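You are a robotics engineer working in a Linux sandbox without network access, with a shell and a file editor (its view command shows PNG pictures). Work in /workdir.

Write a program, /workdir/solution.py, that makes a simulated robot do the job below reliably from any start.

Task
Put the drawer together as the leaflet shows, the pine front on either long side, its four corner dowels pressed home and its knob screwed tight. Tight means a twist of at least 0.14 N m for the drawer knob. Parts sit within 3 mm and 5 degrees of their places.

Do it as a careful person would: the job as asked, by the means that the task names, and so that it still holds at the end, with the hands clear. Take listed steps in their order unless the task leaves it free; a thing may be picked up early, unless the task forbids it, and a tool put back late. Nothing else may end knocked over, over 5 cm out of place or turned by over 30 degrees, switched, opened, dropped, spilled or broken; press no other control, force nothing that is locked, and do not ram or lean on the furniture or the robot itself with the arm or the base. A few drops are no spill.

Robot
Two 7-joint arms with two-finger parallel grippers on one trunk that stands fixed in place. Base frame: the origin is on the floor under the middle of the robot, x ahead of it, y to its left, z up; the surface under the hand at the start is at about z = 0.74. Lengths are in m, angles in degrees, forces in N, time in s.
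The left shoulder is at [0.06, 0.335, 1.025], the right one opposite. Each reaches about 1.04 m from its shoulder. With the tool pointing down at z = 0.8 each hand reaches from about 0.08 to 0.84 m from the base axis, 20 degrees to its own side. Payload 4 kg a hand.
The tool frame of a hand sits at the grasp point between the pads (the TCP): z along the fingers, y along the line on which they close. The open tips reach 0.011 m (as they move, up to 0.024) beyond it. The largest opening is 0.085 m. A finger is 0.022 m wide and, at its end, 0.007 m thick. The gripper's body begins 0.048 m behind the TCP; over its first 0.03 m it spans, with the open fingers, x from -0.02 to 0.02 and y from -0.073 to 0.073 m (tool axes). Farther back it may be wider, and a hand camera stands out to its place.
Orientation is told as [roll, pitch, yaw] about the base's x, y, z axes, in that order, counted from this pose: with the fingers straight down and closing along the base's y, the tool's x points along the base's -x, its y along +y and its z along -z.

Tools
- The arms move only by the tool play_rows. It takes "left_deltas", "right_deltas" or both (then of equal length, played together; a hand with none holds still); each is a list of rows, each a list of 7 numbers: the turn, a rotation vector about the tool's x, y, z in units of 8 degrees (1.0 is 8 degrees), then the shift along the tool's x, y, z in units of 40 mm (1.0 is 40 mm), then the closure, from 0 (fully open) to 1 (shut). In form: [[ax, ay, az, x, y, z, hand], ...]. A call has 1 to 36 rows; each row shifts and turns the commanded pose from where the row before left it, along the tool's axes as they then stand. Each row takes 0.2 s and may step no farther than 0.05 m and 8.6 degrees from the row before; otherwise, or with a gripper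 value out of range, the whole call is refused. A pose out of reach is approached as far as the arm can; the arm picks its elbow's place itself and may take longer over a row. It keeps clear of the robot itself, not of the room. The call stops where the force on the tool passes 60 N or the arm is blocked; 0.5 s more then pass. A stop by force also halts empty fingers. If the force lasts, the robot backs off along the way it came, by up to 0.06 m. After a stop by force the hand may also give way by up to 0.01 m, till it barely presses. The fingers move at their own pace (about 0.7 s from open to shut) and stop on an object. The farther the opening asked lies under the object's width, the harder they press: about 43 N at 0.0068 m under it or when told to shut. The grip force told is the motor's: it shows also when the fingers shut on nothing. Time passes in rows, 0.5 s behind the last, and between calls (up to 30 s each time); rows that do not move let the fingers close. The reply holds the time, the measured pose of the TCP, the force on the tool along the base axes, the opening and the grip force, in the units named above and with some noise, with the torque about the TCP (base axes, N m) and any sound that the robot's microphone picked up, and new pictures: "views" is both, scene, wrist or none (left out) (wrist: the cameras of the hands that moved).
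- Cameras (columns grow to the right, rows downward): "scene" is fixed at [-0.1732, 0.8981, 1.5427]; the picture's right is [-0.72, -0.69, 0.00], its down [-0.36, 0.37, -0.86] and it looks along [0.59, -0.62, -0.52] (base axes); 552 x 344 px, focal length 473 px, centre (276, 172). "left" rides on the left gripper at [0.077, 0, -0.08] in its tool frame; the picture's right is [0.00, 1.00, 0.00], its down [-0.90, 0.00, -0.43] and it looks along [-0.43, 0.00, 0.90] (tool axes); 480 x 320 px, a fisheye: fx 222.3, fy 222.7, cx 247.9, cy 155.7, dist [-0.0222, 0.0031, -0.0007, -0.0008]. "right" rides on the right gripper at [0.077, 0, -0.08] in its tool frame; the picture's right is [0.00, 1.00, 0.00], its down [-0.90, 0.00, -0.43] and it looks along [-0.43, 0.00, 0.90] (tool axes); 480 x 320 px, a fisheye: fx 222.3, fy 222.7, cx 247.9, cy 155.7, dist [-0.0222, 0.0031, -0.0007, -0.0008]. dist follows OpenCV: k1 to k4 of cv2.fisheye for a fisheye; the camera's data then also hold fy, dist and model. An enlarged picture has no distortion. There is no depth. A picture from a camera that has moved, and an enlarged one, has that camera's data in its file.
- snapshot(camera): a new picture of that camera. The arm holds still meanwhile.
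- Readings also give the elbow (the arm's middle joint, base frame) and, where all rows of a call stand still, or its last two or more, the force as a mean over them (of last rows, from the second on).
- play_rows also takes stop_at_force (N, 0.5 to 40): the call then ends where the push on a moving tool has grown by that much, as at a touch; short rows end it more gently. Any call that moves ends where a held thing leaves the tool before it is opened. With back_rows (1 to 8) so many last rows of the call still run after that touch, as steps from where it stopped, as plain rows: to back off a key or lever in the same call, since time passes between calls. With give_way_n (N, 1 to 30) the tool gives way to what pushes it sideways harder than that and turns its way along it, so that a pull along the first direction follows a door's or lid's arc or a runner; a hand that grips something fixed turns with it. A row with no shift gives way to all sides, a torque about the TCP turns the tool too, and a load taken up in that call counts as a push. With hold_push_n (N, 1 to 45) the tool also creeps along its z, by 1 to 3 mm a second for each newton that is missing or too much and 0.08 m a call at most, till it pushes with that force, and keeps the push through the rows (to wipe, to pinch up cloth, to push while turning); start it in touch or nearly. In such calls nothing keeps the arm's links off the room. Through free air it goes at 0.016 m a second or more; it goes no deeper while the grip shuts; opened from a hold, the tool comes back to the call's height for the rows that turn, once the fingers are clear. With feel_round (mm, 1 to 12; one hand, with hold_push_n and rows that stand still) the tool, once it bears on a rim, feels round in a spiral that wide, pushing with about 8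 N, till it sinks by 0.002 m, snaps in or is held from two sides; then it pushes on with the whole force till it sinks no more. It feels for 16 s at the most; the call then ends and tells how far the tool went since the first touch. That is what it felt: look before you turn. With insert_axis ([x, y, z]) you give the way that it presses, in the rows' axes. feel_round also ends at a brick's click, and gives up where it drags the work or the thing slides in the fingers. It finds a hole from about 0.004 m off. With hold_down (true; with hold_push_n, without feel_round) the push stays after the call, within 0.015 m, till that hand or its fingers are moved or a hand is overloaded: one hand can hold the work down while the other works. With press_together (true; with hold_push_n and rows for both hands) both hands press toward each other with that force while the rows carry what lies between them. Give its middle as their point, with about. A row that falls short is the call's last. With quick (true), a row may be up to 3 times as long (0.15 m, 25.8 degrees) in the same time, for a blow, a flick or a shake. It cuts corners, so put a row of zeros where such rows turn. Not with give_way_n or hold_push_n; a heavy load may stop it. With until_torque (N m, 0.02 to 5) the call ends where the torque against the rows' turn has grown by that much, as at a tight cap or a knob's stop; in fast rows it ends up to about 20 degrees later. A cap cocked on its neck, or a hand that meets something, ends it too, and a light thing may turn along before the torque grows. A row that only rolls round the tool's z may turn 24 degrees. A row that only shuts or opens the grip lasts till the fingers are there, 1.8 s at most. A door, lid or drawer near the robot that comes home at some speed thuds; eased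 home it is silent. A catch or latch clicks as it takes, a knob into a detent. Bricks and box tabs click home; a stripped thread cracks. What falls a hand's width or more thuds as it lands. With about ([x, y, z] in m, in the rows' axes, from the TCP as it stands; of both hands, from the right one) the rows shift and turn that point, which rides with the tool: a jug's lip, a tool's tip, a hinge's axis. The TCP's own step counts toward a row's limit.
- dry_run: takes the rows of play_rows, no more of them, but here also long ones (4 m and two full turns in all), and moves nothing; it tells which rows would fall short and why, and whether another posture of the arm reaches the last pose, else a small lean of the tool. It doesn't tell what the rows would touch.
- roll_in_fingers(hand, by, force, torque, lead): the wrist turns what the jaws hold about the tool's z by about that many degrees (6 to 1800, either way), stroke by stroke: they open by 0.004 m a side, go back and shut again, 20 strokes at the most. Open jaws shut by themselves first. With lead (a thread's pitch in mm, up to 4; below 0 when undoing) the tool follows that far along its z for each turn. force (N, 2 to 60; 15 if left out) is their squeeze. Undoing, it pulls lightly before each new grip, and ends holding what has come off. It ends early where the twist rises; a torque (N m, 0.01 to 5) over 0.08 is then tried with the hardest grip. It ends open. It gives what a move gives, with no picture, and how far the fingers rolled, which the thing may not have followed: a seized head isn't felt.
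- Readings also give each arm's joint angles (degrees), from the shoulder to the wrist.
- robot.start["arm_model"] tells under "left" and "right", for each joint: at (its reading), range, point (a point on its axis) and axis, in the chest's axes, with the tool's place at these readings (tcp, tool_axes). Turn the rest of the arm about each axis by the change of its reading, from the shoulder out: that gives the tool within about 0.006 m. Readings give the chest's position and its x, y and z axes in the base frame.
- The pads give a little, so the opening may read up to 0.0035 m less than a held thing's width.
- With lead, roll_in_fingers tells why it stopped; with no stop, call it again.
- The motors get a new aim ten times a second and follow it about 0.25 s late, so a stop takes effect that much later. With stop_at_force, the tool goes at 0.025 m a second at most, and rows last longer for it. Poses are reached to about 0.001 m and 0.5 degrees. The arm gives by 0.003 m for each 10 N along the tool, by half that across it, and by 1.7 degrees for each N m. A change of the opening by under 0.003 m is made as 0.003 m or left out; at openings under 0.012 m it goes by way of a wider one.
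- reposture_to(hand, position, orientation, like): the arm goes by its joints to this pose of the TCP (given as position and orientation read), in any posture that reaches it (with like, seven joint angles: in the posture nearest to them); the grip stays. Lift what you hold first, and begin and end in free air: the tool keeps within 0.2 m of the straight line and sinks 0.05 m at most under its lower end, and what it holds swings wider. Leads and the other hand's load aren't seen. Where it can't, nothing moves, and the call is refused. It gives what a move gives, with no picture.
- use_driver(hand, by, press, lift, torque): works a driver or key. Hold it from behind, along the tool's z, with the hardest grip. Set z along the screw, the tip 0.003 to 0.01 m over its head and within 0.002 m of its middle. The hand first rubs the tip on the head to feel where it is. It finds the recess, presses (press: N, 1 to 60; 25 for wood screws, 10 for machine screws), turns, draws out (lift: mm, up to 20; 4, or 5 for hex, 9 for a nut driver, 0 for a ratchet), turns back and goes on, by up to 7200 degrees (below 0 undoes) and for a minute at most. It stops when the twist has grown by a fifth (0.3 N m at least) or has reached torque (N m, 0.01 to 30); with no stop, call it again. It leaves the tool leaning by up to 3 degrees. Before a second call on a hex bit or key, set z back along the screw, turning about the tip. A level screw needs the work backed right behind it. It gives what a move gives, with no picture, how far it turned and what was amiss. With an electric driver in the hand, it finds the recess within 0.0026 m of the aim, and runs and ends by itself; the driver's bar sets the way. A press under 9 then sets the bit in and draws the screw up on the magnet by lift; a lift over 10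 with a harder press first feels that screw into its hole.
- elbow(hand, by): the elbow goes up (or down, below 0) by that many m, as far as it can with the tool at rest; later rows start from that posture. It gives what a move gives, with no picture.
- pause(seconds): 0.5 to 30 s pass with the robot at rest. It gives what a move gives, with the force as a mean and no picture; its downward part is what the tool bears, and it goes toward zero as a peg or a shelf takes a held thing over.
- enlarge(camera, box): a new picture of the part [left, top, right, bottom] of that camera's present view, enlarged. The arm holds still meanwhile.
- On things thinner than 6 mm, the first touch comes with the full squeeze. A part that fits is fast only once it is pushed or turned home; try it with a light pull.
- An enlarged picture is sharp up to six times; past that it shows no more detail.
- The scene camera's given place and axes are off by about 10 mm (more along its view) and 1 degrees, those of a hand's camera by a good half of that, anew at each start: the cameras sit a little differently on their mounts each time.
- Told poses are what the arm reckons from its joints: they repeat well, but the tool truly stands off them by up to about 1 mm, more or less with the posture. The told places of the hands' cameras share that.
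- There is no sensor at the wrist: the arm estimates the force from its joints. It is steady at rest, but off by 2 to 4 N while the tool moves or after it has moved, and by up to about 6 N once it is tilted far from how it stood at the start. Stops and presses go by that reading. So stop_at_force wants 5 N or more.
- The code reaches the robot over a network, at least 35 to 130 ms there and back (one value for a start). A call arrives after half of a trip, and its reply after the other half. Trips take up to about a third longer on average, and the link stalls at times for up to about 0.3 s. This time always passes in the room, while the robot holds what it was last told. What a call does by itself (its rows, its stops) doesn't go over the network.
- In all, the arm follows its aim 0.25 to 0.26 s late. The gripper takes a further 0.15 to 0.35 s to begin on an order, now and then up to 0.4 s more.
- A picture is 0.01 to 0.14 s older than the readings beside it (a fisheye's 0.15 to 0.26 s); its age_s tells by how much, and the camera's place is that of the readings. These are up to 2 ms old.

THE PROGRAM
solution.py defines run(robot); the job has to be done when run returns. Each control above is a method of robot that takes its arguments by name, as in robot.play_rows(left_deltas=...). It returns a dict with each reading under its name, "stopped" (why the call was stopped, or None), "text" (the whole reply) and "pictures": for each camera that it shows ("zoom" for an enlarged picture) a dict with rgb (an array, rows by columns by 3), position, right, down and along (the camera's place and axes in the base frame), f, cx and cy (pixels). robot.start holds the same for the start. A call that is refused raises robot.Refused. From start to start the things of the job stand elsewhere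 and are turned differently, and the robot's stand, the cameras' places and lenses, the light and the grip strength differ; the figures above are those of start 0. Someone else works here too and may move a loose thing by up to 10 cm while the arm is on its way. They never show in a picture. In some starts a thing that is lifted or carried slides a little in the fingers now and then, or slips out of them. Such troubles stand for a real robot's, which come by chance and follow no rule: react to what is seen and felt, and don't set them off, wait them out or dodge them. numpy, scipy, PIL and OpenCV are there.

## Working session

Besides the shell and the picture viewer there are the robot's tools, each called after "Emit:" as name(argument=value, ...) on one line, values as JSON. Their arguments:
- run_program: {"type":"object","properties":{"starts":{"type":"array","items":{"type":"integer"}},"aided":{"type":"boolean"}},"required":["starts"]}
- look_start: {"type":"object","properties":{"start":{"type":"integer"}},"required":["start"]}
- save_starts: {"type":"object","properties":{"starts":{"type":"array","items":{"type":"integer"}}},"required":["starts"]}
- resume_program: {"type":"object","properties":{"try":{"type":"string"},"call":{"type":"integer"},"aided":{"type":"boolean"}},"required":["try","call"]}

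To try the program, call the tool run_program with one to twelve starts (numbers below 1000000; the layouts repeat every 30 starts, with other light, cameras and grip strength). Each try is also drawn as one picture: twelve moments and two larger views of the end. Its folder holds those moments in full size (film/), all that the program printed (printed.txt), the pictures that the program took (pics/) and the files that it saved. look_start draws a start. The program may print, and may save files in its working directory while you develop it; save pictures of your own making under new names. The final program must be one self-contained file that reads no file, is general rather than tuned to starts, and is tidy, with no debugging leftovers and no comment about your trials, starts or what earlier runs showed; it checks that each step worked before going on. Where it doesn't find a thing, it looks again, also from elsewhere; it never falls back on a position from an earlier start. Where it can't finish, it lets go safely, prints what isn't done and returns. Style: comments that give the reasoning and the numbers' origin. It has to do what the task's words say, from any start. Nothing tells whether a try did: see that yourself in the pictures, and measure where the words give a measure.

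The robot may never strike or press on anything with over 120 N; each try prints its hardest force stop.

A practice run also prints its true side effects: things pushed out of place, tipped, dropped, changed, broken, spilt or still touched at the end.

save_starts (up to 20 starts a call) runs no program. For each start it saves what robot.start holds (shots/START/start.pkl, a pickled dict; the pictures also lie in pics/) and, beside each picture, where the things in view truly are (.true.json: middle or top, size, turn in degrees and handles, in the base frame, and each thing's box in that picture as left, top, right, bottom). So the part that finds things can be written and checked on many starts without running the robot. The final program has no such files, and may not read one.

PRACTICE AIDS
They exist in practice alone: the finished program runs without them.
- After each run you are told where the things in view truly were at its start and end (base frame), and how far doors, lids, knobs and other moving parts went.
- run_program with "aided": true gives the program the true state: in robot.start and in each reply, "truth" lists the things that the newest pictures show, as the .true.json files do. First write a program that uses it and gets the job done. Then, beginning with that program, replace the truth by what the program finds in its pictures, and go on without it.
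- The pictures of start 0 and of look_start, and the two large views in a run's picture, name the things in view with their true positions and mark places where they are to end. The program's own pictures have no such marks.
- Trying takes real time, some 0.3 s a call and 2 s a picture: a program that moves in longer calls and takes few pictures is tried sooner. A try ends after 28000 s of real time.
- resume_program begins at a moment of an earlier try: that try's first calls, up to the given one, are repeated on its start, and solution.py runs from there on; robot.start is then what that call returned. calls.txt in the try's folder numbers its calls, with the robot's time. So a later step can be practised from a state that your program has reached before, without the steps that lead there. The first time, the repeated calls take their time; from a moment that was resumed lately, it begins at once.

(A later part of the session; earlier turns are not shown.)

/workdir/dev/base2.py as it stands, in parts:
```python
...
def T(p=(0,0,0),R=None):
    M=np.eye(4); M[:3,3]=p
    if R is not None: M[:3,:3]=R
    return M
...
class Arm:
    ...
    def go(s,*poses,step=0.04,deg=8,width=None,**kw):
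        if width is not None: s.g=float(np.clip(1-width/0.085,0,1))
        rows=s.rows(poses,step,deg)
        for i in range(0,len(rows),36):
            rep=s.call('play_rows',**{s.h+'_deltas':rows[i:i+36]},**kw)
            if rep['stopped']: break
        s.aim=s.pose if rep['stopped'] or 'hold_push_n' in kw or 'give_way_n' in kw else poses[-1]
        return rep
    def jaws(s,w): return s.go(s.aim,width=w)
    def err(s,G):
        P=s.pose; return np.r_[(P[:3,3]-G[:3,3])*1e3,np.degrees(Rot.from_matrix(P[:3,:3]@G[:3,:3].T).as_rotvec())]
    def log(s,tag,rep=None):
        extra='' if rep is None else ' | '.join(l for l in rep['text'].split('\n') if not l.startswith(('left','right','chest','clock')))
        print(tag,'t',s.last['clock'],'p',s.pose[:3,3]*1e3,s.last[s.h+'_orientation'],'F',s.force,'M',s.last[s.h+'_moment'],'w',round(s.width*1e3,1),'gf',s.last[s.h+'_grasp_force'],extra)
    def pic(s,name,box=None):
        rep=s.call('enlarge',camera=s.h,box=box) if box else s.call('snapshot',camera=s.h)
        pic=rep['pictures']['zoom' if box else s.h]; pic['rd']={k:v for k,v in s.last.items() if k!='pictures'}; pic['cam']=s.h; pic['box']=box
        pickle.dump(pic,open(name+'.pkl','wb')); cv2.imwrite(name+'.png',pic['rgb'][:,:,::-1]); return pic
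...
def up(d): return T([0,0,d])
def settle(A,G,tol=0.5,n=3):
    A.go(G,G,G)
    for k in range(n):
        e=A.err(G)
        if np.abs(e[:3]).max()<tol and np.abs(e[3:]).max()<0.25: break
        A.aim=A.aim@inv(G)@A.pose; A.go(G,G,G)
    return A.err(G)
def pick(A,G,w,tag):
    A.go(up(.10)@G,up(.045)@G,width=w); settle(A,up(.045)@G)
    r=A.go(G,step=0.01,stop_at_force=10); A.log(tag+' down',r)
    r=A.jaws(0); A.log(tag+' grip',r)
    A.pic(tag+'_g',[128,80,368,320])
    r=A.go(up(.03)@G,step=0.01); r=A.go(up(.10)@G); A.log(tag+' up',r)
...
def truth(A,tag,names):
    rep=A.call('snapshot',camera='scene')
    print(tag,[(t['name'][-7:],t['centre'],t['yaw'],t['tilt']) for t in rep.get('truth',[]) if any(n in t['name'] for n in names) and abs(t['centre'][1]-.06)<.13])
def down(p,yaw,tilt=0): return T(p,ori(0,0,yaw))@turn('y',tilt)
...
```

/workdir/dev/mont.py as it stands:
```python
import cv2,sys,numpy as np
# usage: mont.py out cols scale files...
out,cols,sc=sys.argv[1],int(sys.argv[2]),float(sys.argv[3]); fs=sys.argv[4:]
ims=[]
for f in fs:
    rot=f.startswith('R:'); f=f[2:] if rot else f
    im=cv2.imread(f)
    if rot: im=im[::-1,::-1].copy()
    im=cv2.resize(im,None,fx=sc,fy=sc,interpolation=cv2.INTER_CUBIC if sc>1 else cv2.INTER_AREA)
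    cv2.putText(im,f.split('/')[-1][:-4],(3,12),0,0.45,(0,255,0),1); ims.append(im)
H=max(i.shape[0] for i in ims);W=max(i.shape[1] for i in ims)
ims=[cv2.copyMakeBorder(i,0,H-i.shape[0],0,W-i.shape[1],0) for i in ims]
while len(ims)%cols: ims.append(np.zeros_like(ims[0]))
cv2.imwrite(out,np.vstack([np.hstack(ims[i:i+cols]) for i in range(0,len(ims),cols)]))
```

View /workdir/pics/m.png

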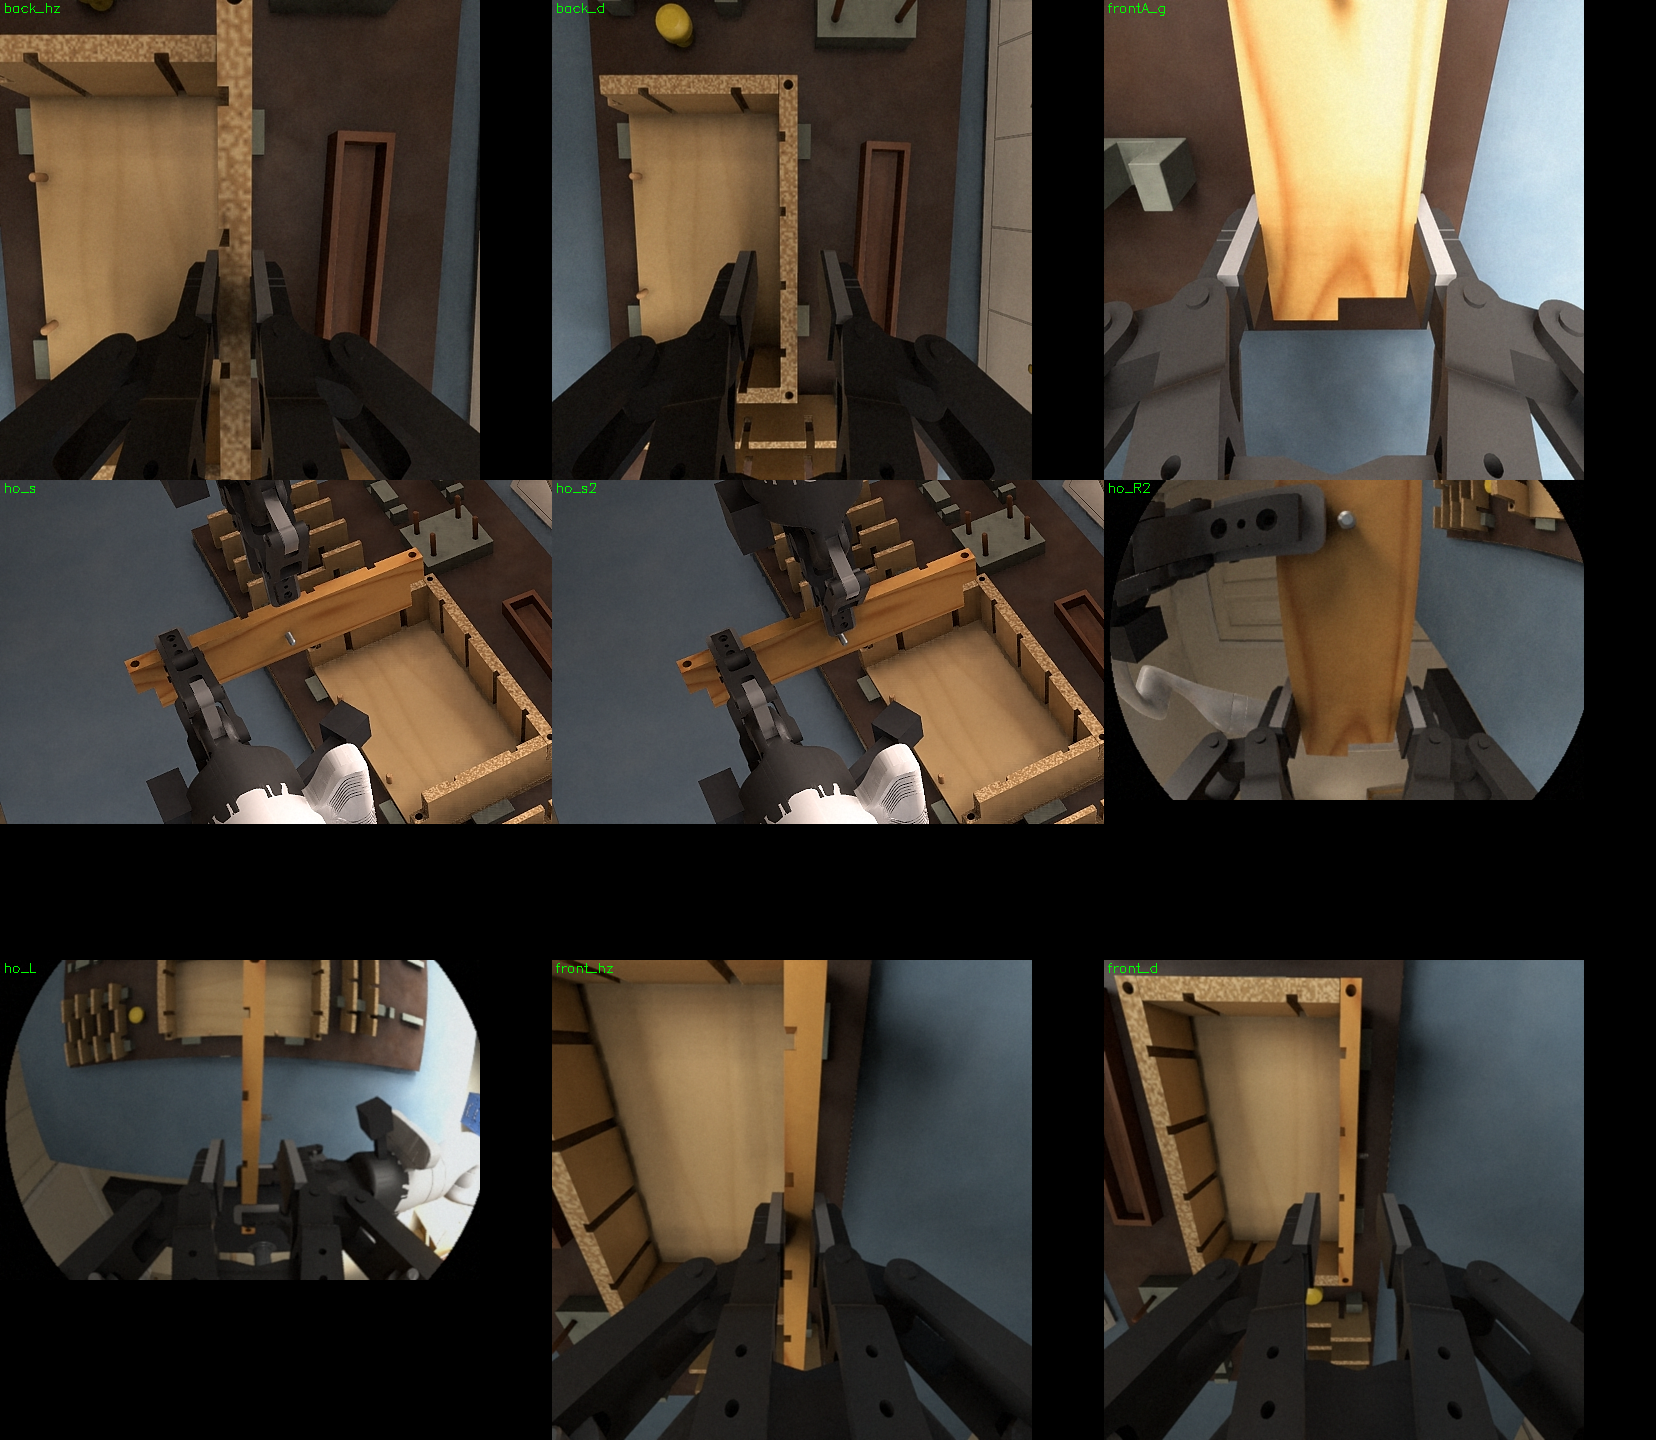

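```bash
cd /workdir && cat > dev/e1.py <<'E'
def run(robot):
    last=dict(robot.start); L=Arm(robot,'left',last); R=Arm(robot,'right',last)
    X,Y,Z=.615,.06,.764
    L.go(up(.03)@L.aim); L.go(down([.65,.2,.93],-180))
    for k,((x,y),(dx,dy)) in enumerate(zip(((.715,.234),(.765,.234),(.715,.272),(.765,.272)),((-1,1),(1,1),(-1,-1),(1,-1)))):
        tag=f'dow{k}'
        pick(L,down([x,y,.802+.008],-180,15),0.022,tag)
        G=down([X+dx*.064,Y+dy*.109,.812+.043+.008],-180,15)
        L.go(up(.05)@G,up(.006)@G); print(tag,'err',settle(L,up(.006)@G,0.35)); L.pic(tag+'_hz',[188,110,308,230])
        ax=[float(v) for v in G[:3,:3].T@[0,0,-1]]
        r=L.go(up(-.022)@G,step=0.002,stop_at_force=8); print('   touch',L.err(G),L.force,bool(r['stopped']))
        if L.err(G)[2]>-3:
            r=L.go(L.aim,L.aim,hold_push_n=12,feel_round=3,insert_axis=ax); L.log(tag+' feel',r); print('   rest',L.err(G))
        L.go(L.pose); L.jaws(.02); L.go(up(.04)@L.aim); L.pic(tag+'_d',[188,80,308,200]); truth(L,'T',['dowel'])
        P=down([X+dx*.064,Y+dy*.109,.812+.024],-180,0 if k<3 else 8)
        L.go(up(.045)@P,width=0); settle(L,up(.045)@P)
        r=L.go(up(-.012)@P,step=0.002,stop_at_force=8); print('   top',L.err(P),L.force)
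        for F in (15,25,38):
            r=L.go(up(-.015)@P,step=0.002,stop_at_force=F); L.log(f'   press{F} {L.err(P)[:3]}',r)
            L.go(up(.002)@L.pose)
        L.go(up(.06)@P); L.pic(tag+'_e',[188,80,308,200]); truth(L,'T',['dowel'])
E
cat dev/base2.py dev/e1.py > solution.py
```

```text
(no output)
```

Emit:
resume_program(try="runs/010_start1", call=110, aided=true)

```text
start 1: the program ran to its end; ended at 347 s after 134 calls; force stops 0; side effects: none; picture: runs/011_start1/film.png
truly, at the start (base frame, m): drawer side middle [0.75, 0.375, 0.782], turned -90.0 degrees; drawer side middle [0.75, 0.327, 0.782], turned 90.0 degrees; drawer back middle [0.67, -0.18, 0.782], turned 0.0 degrees; pine drawer front middle [0.67, -0.25, 0.779], turned 0.0 degrees; long divider middle [0.67, -0.1, 0.78], turned 0.0 degrees; long divider middle [0.67, -0.138, 0.78], turned 0.0 degrees; short divider middle [0.585, 0.375, 0.78], turned -90.0 degrees; short divider middle [0.585, 0.337, 0.78], turned -90.0 degrees; short divider middle [0.585, 0.299, 0.78], turned -90.0 degrees; short divider middle [0.585, 0.261, 0.78], turned -90.0 degrees; pencil trough middle [0.757, 0.038, 0.764], turned 88.0 degrees; drawer knob middle [0.589, 0.229, 0.767], turned 77.0 degrees; drawer bottom middle [0.615, 0.06, 0.764], turned -90.0 degrees; drawer board middle [0.67, 0.06, 0.756], turned -90.0 degrees
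truly, at the end (base frame, m): drawer side middle [0.616, 0.168, 0.788], turned -90.0 degrees; drawer side middle [0.616, -0.05, 0.788], turned 90.0 degrees; drawer back middle [0.68, 0.059, 0.788], turned 90.0 degrees; pine drawer front middle [0.546, 0.06, 0.788], turned -90.0 degrees; long divider middle [0.67, -0.1, 0.78], turned 0.0 degrees; long divider middle [0.67, -0.138, 0.78], turned 0.0 degrees; short divider middle [0.585, 0.375, 0.78], turned -90.0 degrees; short divider middle [0.585, 0.337, 0.78], turned -90.0 degrees; short divider middle [0.585, 0.299, 0.78], turned -90.0 degrees; short divider middle [0.585, 0.261, 0.78], turned -90.0 degrees; pencil trough middle [0.757, 0.038, 0.764], turned 88.0 degrees; drawer knob middle [0.589, 0.229, 0.767], turned 77.0 degrees; walnut dowel middle [0.68, -0.05, 0.793], turned -77.0 degrees; drawer bottom middle [0.616, 0.059, 0.764], turned -90.0 degrees; drawer board middle [0.67, 0.06, 0.756], turned -90.0 degrees; drawer leaflet middle [0.96, 0.108, 0.873], turned -88.0 degrees
ss38 [ 2.8 -1.   0.9] t 247.0 p [681.8 168.  836.9] [0.4, 1.0, 180.0] F [ 1.9  0.1 22. ] M [0.06, 0.34, 0.03] w 0.0 gf 35.5 
T [('t dowel', [0.68, 0.169, 0.793], -152.0, 0)]
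dow2 down t 258.2 p [715.  272.  810.5] [0.1, 15.0, 179.8] F [-1.  -0.1  1.8] M [0.03, -0.09, 0.1] w 22.1 gf 0.1 
dow2 grip t 259.6 p [715.  271.9 810.7] [0.1, 15.0, -179.7] F [-0.5  0.   1.5] M [-0.01, -0.02, 0.11] w 6.1 gf 43.6 
dow2 up t 262.0 p [715.  271.8 910.9] [-0.1, 14.9, -179.7] F [1.1 0.5 0. ] M [0.02, 0.22, 0.09] w 6.1 gf 44.2 
dow2 err [-0.3  -0.2  -0.1   0.19 -0.   -0.15]
   touch [  0.2    0.   -22.     0.19  -0.    -0.15] [-0.4 -0.3  1.1] False
T [('t dowel', [0.551, -0.049, 0.793], -101.0, 0)]
   top [ 0.5 -0.4  1.7 -0.1 -0.4  0.1] [ 1.4 -0.4  1.5]
   press15 [ 0.9 -0.8  1.8] t 287.8 p [551.9 -49.8 837.8] [-0.2, 0.0, -179.9] F [1.1 0.  2.2] M [0.03, 0.09, 0.05] w 0.0 gf 35.5 stopped in row 7 (left hand): the force on the tool changed by as much as was asked; the commanded pose now lies on the row's line, as far along as the tool got
   press25 [ 0.9 -0.7  0.7] t 291.3 p [551.9 -49.7 836.7] [0.3, 0.6, -179.9] F [-1.1  2.7 22.7] M [0.02, 0.39, 0.1] w 0.0 gf 36.0 
   press38 [ 1.2 -0.6  0.7] t 294.6 p [552.2 -49.6 836.7] [0.6, 0.5, -180.0] F [-1.9  3.  24. ] M [0.05, 0.32, 0.0] w 0.0 gf 35.3 
T [('t dowel', [0.551, -0.049, 0.793], -103.0, 0)]
dow3 down t 304.8 p [765.1 272.5 810.1] [0.2, 15.0, -180.0] F [ 0.9 -1.3  0.7] M [0.34, 0.15, 0.14] w 22.1 gf 0.0 
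dow3 grip t 306.2 p [765.1 272.4 810.2] [-0.2, 15.2, 179.9] F [ 1.2 -1.3  0.1] M [0.29, 0.18, 0.08] w 6.1 gf 44.2 
dow3 up t 308.6 p [764.6 272.2 910.4] [0.1, 14.9, 180.0] F [-0.3 -0.6  0.8] M [0.18, -0.03, 0.11] w 6.1 gf 44.3 
dow3 err [ 0.7 -0.2 -0.  -0.   0.   0.4]
   touch [  0.8  -0.6 -21.8  -0.    0.    0.4] [0.4 0.1 1. ] False
T [('t dowel', [0.68, -0.05, 0.793], -85.0, 0)]
   top [-0.2  0.3  2.  -0.  -0.2 -0.1] [1.7 0.7 1.7]
   press15 [0.2 0.2 1.9] t 338.1 p [679.2 -48.8 837.9] [-0.1, 7.9, 179.9] F [0.5 1.8 2.3] M [-0.21, 0.17, 0.0] w 0.0 gf 35.8 stopped in row 9 (left hand): the force on the tool changed by as much as was asked; the commanded pose now lies on the row's line, as far along as the tool got
   press25 [ 1.8 -0.2  1.3] t 341.6 p [680.8 -49.2 837.3] [0.2, 8.5, -179.5] F [-4.2  5.9 19.3] M [-0.07, 0.26, 0.07] w 0.0 gf 35.4 
   press38 [ 1.9 -0.3  1.3] t 345.1 p [680.9 -49.3 837.3] [0.2, 8.7, -179.8] F [-3.8  5.7 21.7] M [-0.1, 0.22, 0.05] w 0.0 gf 35.6 
T [('t dowel', [0.68, -0.05, 0.793], -77.0, 0)]
```

```bash
cd /workdir; d=$(ls -d runs/* | tail -1); echo $d; grep -v -E " (down|up) t" $d/printed.txt | sed 's/the commanded pose.*//; s/the force on the tool changed by as much as was asked/F/' | head -24;  python3 dev/mont.py pics/m.png 4 0.8 $d/dow{0,3}_{g,hz,d,e}.png
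```

```text
runs/011_start1
dow0 grip t 169.9 p [714.8 234.1 809.5] [0.0, 14.8, -179.9] F [ 1.7 -0.3  1.9] M [0.16, 0.32, 0.15] w 6.1 gf 44.0 
dow0 err [ 0.   0.  -0.1 -0.   0.2  0.1]
   touch [  0.7   -0.1  -21.2    0.1    0.2    0.13] [-0.2 -1.   1.3] False
T [('t dowel', [0.551, 0.169, 0.793], -102.0, 0)]
   top [ 1.  -0.3  1.9  0.2  0.1 -0. ] [1.2 1.3 2.5]
   press15 [1.5 0.1 1.9] t 196.0 p [552.5 169.1 837.9] [0.1, 0.1, -179.9] F [2.3 0.2 3.2] M [0.0, 0.36, 0.12] w 0.0 gf 36.2 stopped in row 7 (left hand): F; 
   press25 [ 1.  -0.9  1.5] t 199.5 p [552.  168.1 837.5] [-0.1, 0.0, -179.9] F [2.5 0.7 4.7] M [0.0, 0.55, 0.0] w 0.0 gf 36.6 stopped in row 10 (left hand): F; 
   press38 [ 1.1 -0.6  0.9] t 203.0 p [552.1 168.4 836.9] [0.4, 0.0, 179.5] F [-5.5  1.7 28.8] M [-0.15, 0.42, 0.11] w 0.0 gf 36.6 
T [('t dowel', [0.552, 0.169, 0.793], -100.0, 0)]
dow1 grip t 216.5 p [764.8 234.4 809.6] [-0.2, 15.1, -179.9] F [2.2 0.6 2.1] M [-0.01, 0.45, 0.07] w 6.1 gf 43.6 
dow1 err [ 0.2   0.1  -0.    0.19 -0.1   0.15]
   touch [  0.8    0.4  -21.9    0.19  -0.1    0.15] [0.  0.5 0.7] False
T [('t dowel', [0.68, 0.169, 0.793], -152.0, 0)]
   top [ 0.5  0.1  1.6  0.2  0.2 -0. ] [0.8 0.1 1.8]
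   press15 [ 1.7 -0.3  1.6] t 240.1 p [680.7 168.7 837.6] [-0.1, 0.0, -180.0] F [0.6 0.7 4.2] M [-0.07, 0.12, 0.11] w 0.0 gf 36.1 stopped in row 9 (left hand): F; 
   press25 [ 2.4 -0.5  1. ] t 243.6 p [681.4 168.5 837. ] [0.3, 0.8, -180.0] F [ 1.   1.4 21.9] M [-0.02, 0.38, 0.02] w 0.0 gf 35.5 
   press38 [ 2.8 -1.   0.9] t 247.0 p [681.8 168.  836.9] [0.4, 1.0, 180.0] F [ 1.9  0.1 22. ] M [0.06, 0.34, 0.03] w 0.0 gf 35.5 
T [('t dowel', [0.68, 0.169, 0.793], -152.0, 0)]
dow2 grip t 259.6 p [715.  271.9 810.7] [0.1, 15.0, -179.7] F [-0.5  0.   1.5] M [-0.01, -0.02, 0.11] w 6.1 gf 43.6 
dow2 err [-0.3  -0.2  -0.1   0.19 -0.   -0.15]
   touch [  0.2    0.   -22.     0.19  -0.    -0.15] [-0.4 -0.3  1.1] False
T [('t dowel', [0.551, -0.049, 0.793], -101.0, 0)]
   top [ 0.5 -0.4  1.7 -0.1 -0.4  0.1] [ 1.4 -0.4  1.5]
   press15 [ 0.9 -0.8  1.8] t 287.8 p [551.9 -49.8 837.8] [-0.2, 0.0, -179.9] F [1.1 0.  2.2] M [0.03, 0.09, 0.05] w 0.0 gf 35.5 stopped in row 7 (left hand): F; 
```

View /workdir/pics/m.png

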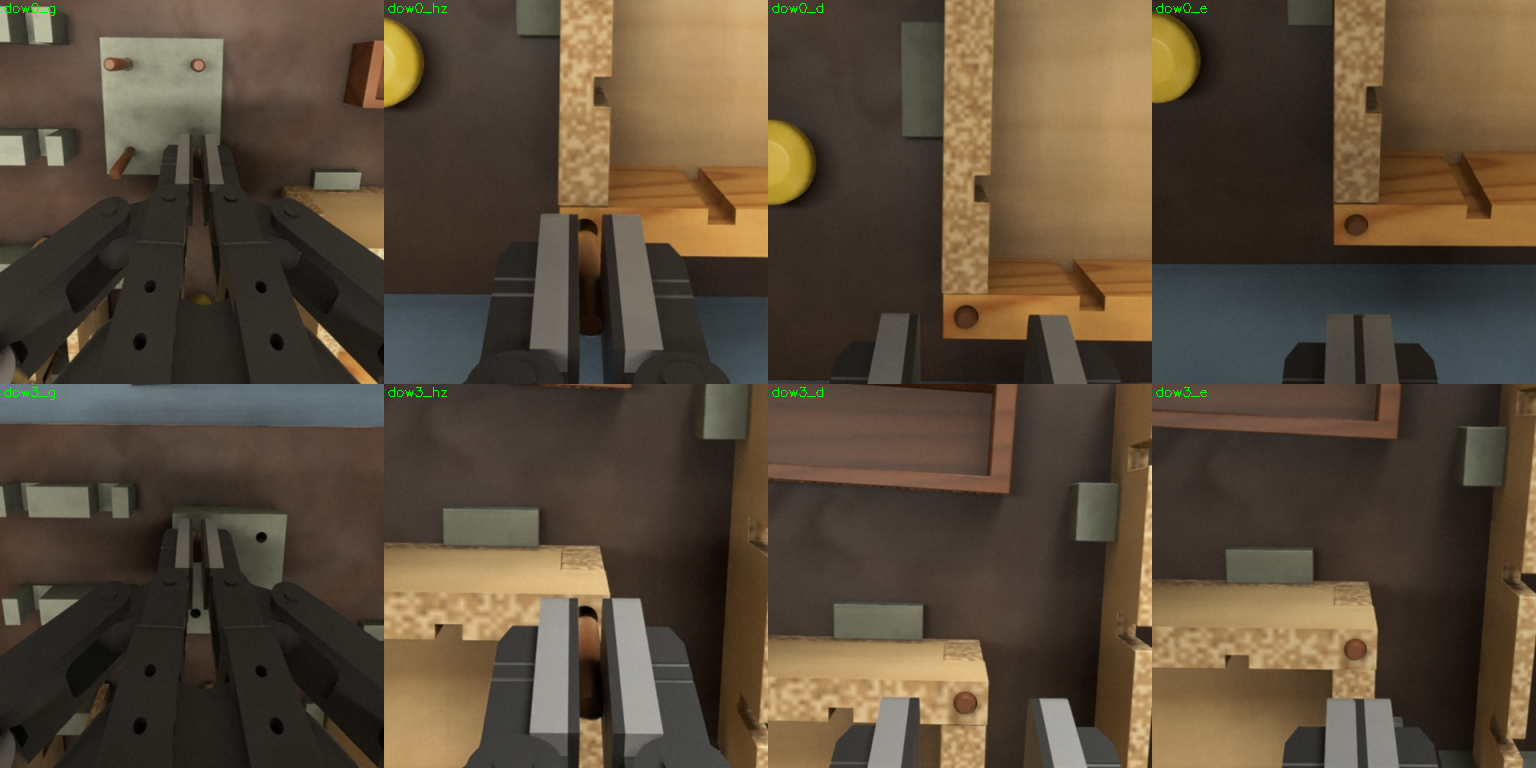

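```bash
cd /workdir; cat runs/011_start1/calls.txt | sed -n '105,150p' | tr '\n' ';'; python3 - <<'E'
import cv2
a=cv2.imread('runs/005_start1/leaf_8.png')[::-1,::-1][150:350,100:370]
b=cv2.imread('runs/005_start1/leaf_6.png')[::-1,::-1][195:395,130:400]
import numpy as np
cv2.imwrite('pics/m2.png',cv2.resize((255*(np.hstack([a,b])/255.)**0.6).astype('uint8'),None,fx=2.6,fy=2.6,interpolation=cv2.INTER_CUBIC))
E
```

```text
105 155.1 s play_rows;106 155.9 s play_rows;107 157.1 s play_rows;108 159.1 s play_rows;109 159.2 s enlarge;110 159.4 s snapshot;111 160.2 s play_rows;112 163.3 s play_rows;113 164.7 s play_rows;114 166.0 s play_rows;115 168.4 s play_rows;116 169.9 s play_rows;117 170.0 s enlarge;118 171.2 s play_rows;119 172.2 s play_rows;120 174.3 s play_rows;121 175.5 s play_rows;122 175.7 s enlarge;123 179.1 s play_rows;124 179.9 s play_rows;125 181.2 s play_rows;126 182.0 s play_rows;127 182.1 s enlarge;128 182.3 s snapshot;129 183.3 s play_rows;130 184.5 s play_rows;131 185.8 s play_rows;132 187.0 s play_rows;133 188.2 s play_rows;134 194.1 s play_rows;135 196.0 s play_rows;136 196.8 s play_rows;137 199.5 s play_rows;138 200.4 s play_rows;139 203.0 s play_rows;140 203.9 s play_rows;141 205.0 s play_rows;142 205.1 s enlarge;143 205.3 s snapshot;144 207.7 s play_rows;145 208.9 s play_rows;146 210.1 s play_rows;147 211.3 s play_rows;148 212.6 s play_rows;149 215.0 s play_rows;150 216.5 s play_rows;
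```

View /workdir/pics/m2.png

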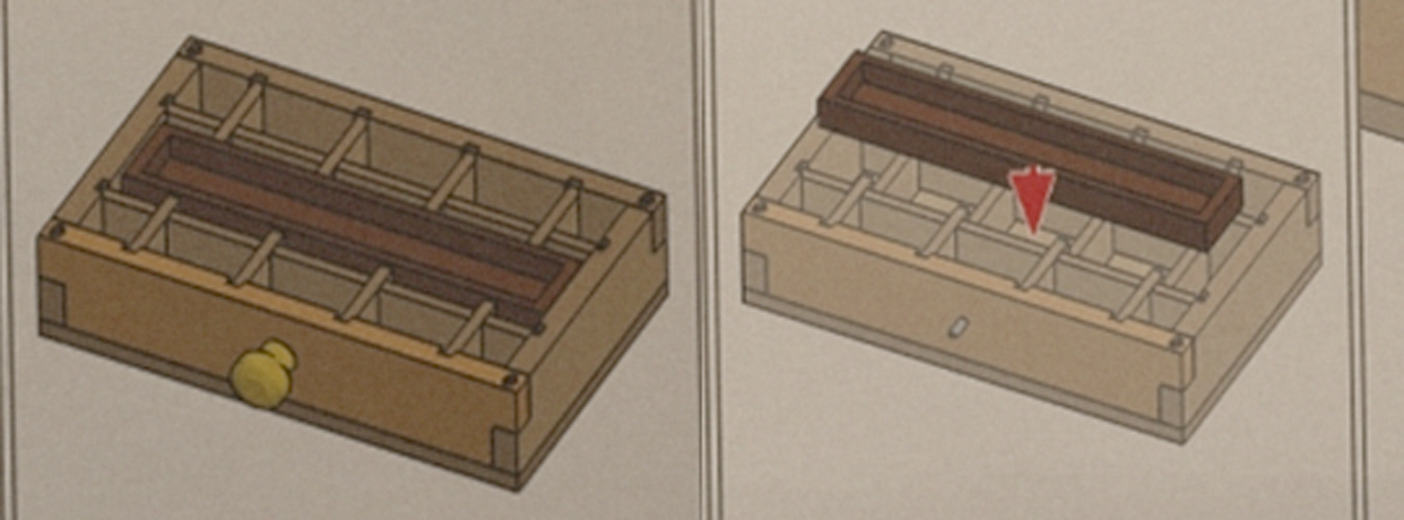

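```bash
cd /workdir && cat > dev/e1.py <<'E'
def run(robot):
    last=dict(robot.start); L=Arm(robot,'left',last); R=Arm(robot,'right',last)
    X,Y,Z=.615,.06,.764
    P=down([X-.064,Y+.109,.812+.0235],-180,0)
    def pull(tag):
        L.go(up(.01)@P,width=.014); settle(L,up(.01)@P)
        L.go(up(-.003)@P,step=.001,stop_at_force=6); L.log(' surface')
        G=up(.0007)@L.pose; L.go(G,G); L.jaws(0); L.log(' pinch')
        for k in (1,2,3,5,8):
            r=L.go(up(k*.001)@G,up(k*.001)@G); L.log(f'  {tag} pull {k}',r)
        truth(L,'T',['dowel','front'])
        L.jaws(.014); L.go(up(.01)@P); truth(L,'T',['dowel','front'])
    pull('none')
    for F in (15,30,45):
        L.go(up(.01)@P,width=0); settle(L,up(.006)@P)
        r=L.go(*[L.aim]*20,hold_push_n=F); L.log(f'press{F}',r); truth(L,'T',['dowel','front'])
        L.go(up(.01)@P)
        pull(F)
E
cat dev/base2.py dev/e1.py > solution.py
```

```text
(no output)
```

Emit:
resume_program(try="runs/011_start1", call=128, aided=true)

```text
start 1: the program ran to its end; ended at 282 s after 80 calls; force stops 0; side effects: none; picture: runs/012_start1/film.png
truly, at the start (base frame, m): drawer side middle [0.75, 0.375, 0.782], turned -90.0 degrees; drawer side middle [0.75, 0.327, 0.782], turned 90.0 degrees; drawer back middle [0.67, -0.18, 0.782], turned 0.0 degrees; pine drawer front middle [0.67, -0.25, 0.779], turned 0.0 degrees; long divider middle [0.67, -0.1, 0.78], turned 0.0 degrees; long divider middle [0.67, -0.138, 0.78], turned 0.0 degrees; short divider middle [0.585, 0.375, 0.78], turned -90.0 degrees; short divider middle [0.585, 0.337, 0.78], turned -90.0 degrees; short divider middle [0.585, 0.299, 0.78], turned -90.0 degrees; short divider middle [0.585, 0.261, 0.78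], turned -90.0 degrees; pencil trough middle [0.757, 0.038, 0.764], turned 88.0 degrees; drawer knob middle [0.589, 0.229, 0.767], turned 77.0 degrees; drawer bottom middle [0.615, 0.06, 0.764], turned -90.0 degrees; drawer board middle [0.67, 0.06, 0.756], turned -90.0 degrees
truly, at the end (base frame, m): drawer side middle [0.616, 0.168, 0.788], turned -90.0 degrees; drawer side middle [0.615, -0.049, 0.788], turned 90.0 degrees; drawer back middle [0.679, 0.059, 0.788], turned 90.0 degrees; pine drawer front middle [0.546, 0.059, 0.788], turned -90.0 degrees; long divider middle [0.67, -0.1, 0.78], turned 0.0 degrees; long divider middle [0.67, -0.138, 0.78], turned 0.0 degrees; short divider middle [0.585, 0.375, 0.78], turned -90.0 degrees; short divider middle [0.585, 0.337, 0.78], turned -90.0 degrees; short divider middle [0.585, 0.299, 0.78], turned -90.0 degrees; short divider middle [0.585, 0.261, 0.78], turned -90.0 degrees; pencil trough middle [0.757, 0.038, 0.764], turned 88.0 degrees; drawer knob middle [0.589, 0.229, 0.767], turned 77.0 degrees; walnut dowel middle [0.765, 0.234, 0.78], turned -90.0 degrees; drawer bottom middle [0.615, 0.059, 0.764], turned -90.0 degrees; drawer board middle [0.67, 0.06, 0.756], turned -90.0 degrees; drawer leaflet middle [0.96, 0.108, 0.873], turned -88.0 degrees
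179.9] F [ 1.5 -1.   2.1] M [0.15, 0.2, -0.03] w 0.0 gf 36.9 
T [('r front', [0.546, 0.06, 0.788], -90.0, 90)]
T [('r front', [0.546, 0.06, 0.788], -90.0, 90)]
press30 t 231.8 p [552.6 167.6 837. ] [0.1, 0.7, -179.9] F [-4.   1.6 29.8] M [0.04, 0.54, 0.05] w 0.0 gf 35.8 
T [('r front', [0.546, 0.06, 0.788], -90.0, 89)]
 surface t 243.4 p [551.3 169.7 835.7] [0.0, -0.2, -179.9] F [2.1 0.6 1.8] M [-0.15, 0.28, 0.07] w 14.1 gf 0.0 
 pinch t 245.8 p [551.8 169.4 837.7] [0.1, -0.1, -179.9] F [ 2.5 -0.4  3.6] M [0.21, 0.4, 0.07] w 0.0 gf 36.3 
  30 pull 1 t 246.9 p [550.8 169.6 837.6] [0.0, -0.2, -179.9] F [ 2.6 -0.3  1.2] M [0.18, 0.41, 0.07] w 0.0 gf 35.7 
  30 pull 2 t 247.9 p [551.  169.6 837.6] [0.0, -0.2, -179.9] F [ 2.6 -0.1  1. ] M [0.18, 0.41, 0.07] w 0.0 gf 35.9 
  30 pull 3 t 248.7 p [551.  169.7 838.8] [0.0, -0.2, -179.9] F [ 2.3 -0.2  0.3] M [0.2, 0.44, 0.01] w 0.0 gf 36.6 stopped in row 2 (left hand): the held thing left the tool; the commanded pose is now the measured one
  30 pull 5 t 249.8 p [551.1 169.6 841.4] [0.0, -0.2, -179.9] F [ 3.  -0.6  0.3] M [0.23, 0.53, 0.0] w 0.0 gf 37.4 
  30 pull 8 t 250.8 p [551.2 169.8 844.6] [0.0, -0.2, -179.9] F [ 3.2 -1.   0.4] M [0.2, 0.48, 0.04] w 0.0 gf 36.5 
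T [('r front', [0.546, 0.06, 0.788], -90.0, 90)]
T [('r front', [0.546, 0.06, 0.788], -90.0, 90)]
press45 t 260.2 p [552.1 168.3 835.5] [0.2, 0.3, -179.9] F [-11.9   4.   45.4] M [0.33, 0.52, 0.02] w 0.0 gf 36.3 heard: snap
T [('r front', [0.546, 0.059, 0.788], -90.0, 89)]
 surface t 272.0 p [551.8 168.7 835.6] [-0.1, -0.4, -179.8] F [1.9 0.7 0.8] M [0.01, 0.22, 0.19] w 14.1 gf 0.2 
 pinch t 274.2 p [551.8 168.8 836.7] [-0.2, 0.0, 179.9] F [2.2 0.2 2. ] M [0.08, 0.32, 0.09] w 0.0 gf 36.0 
  45 pull 1 t 275.3 p [551.3 169.  837. ] [-0.2, 0.0, 179.9] F [ 2.2 -0.2 -0.2] M [0.13, 0.3, 0.08] w 0.0 gf 36.7 stopped in row 2 (left hand): the held thing left the tool; the commanded pose is now the measured one
  45 pull 2 t 276.3 p [551.6 169.  837.6] [0.0, -0.5, -179.7] F [ 1.3 -0.2  1. ] M [0.06, 0.1, 0.16] w 0.0 gf 36.6 
  45 pull 3 t 277.4 p [551.7 168.5 839.5] [0.0, -0.4, -179.8] F [2.  0.2 2.4] M [0.04, 0.33, 0.05] w 0.0 gf 37.3 
  45 pull 5 t 278.4 p [551.9 168.7 840.7] [0.0, -0.4, -179.8] F [1.7 0.3 2.1] M [0.04, 0.34, 0.05] w 0.0 gf 36.6 
  45 pull 8 t 279.4 p [551.9 168.7 844.1] [0.0, -0.4, -179.8] F [ 2.1 -0.1  1.5] M [0.17, 0.37, 0.07] w 0.0 gf 37.0 
T [('r front', [0.546, 0.059, 0.788], -90.0, 90)]
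T [('r front', [0.546, 0.059, 0.788], -90.0, 90)]
```

```bash
cd /workdir; d=$(ls -d runs/* | tail -1); echo $d; cat $d/printed.txt | sed 's/the commanded pose.*//; s/the force on the tool changed by as much as was asked/F/' | head -20
```

```text
runs/012_start1
 surface t 187.9 p [551.  168.9 835.6] [-0.1, 0.0, -179.9] F [-0.7  1.8  3.3] M [-0.18, -0.03, 0.09] w 14.1 gf 0.2 
 pinch t 190.0 p [551.  169.  837.6] [-0.1, 0.1, -179.9] F [0.7 1.7 5.2] M [-0.28, 0.17, 0.08] w 0.0 gf 35.4 
  none pull 1 t 191.0 p [551.  169.1 837.7] [-0.1, 0.0, -179.9] F [0.9 2.2 3.3] M [-0.29, 0.21, 0.06] w 0.0 gf 36.2 
  none pull 2 t 192.0 p [551.  169.  837.7] [-0.1, 0.0, -179.9] F [0.9 2.1 3.1] M [-0.29, 0.22, 0.07] w 0.0 gf 35.5 
  none pull 3 t 192.9 p [550.7 168.9 839. ] [-0.1, 0.0, -179.9] F [1.4 1.8 2.2] M [-0.26, 0.25, 0.1] w 0.0 gf 37.1 stopped in row 2 (left hand): the held thing left the tool; 
  none pull 5 t 194.0 p [550.9 169.1 841.3] [-0.1, 0.0, -179.9] F [1.7 1.8 2.1] M [-0.22, 0.28, 0.0] w 0.0 gf 36.8 
  none pull 8 t 195.0 p [551.4 168.5 844.1] [-0.1, 0.0, -179.9] F [0.1 2.  2.3] M [-0.25, 0.1, -0.01] w 0.0 gf 37.1 
T [('r front', [0.546, 0.06, 0.788], -90.0, 90)]
T [('r front', [0.546, 0.06, 0.788], -90.0, 90)]
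press15 t 204.5 p [552.3 168.4 837.2] [0.0, 0.3, -179.9] F [-1.1  1.3 15.1] M [0.02, 0.43, 0.02] w 0.0 gf 35.9 
T [('r front', [0.546, 0.06, 0.788], -90.0, 89)]
 surface t 214.8 p [551.3 168.5 835.7] [-0.2, -0.2, -179.9] F [0.6 0.1 6.9] M [-0.02, 0.35, 0.06] w 14.1 gf 0.1 
 pinch t 217.0 p [551.4 168.3 837.8] [-0.3, -0.2, -179.9] F [ 2.  -0.4  4.6] M [0.14, 0.25, 0.02] w 0.0 gf 35.8 
  15 pull 1 t 218.1 p [551.4 168.4 837.9] [-0.3, -0.2, -179.9] F [ 2.1 -0.6  3. ] M [0.17, 0.27, 0.01] w 0.0 gf 36.0 
  15 pull 2 t 219.2 p [551.2 168.5 838.8] [-0.3, -0.2, -179.9] F [ 1.8 -0.6  2.2] M [0.09, 0.25, 0.02] w 0.0 gf 37.2 stopped in row 2 (left hand): the held thing left the tool; 
  15 pull 3 t 220.2 p [551.6 168.4 839.8] [-0.3, -0.2, -179.9] F [ 2.3 -1.   1.9] M [0.13, 0.35, 0.05] w 0.0 gf 37.1 
  15 pull 5 t 221.2 p [551.7 168.5 840.9] [-0.3, -0.2, -179.9] F [ 2.2 -0.9  1.7] M [0.14, 0.37, 0.05] w 0.0 gf 36.9 
  15 pull 8 t 222.3 p [551.5 168.3 844.1] [-0.3, -0.2, -179.9] F [ 1.5 -1.   2.1] M [0.15, 0.2, -0.03] w 0.0 gf 36.9 
T [('r front', [0.546, 0.06, 0.788], -90.0, 90)]
T [('r front', [0.546, 0.06, 0.788], -90.0, 90)]
```

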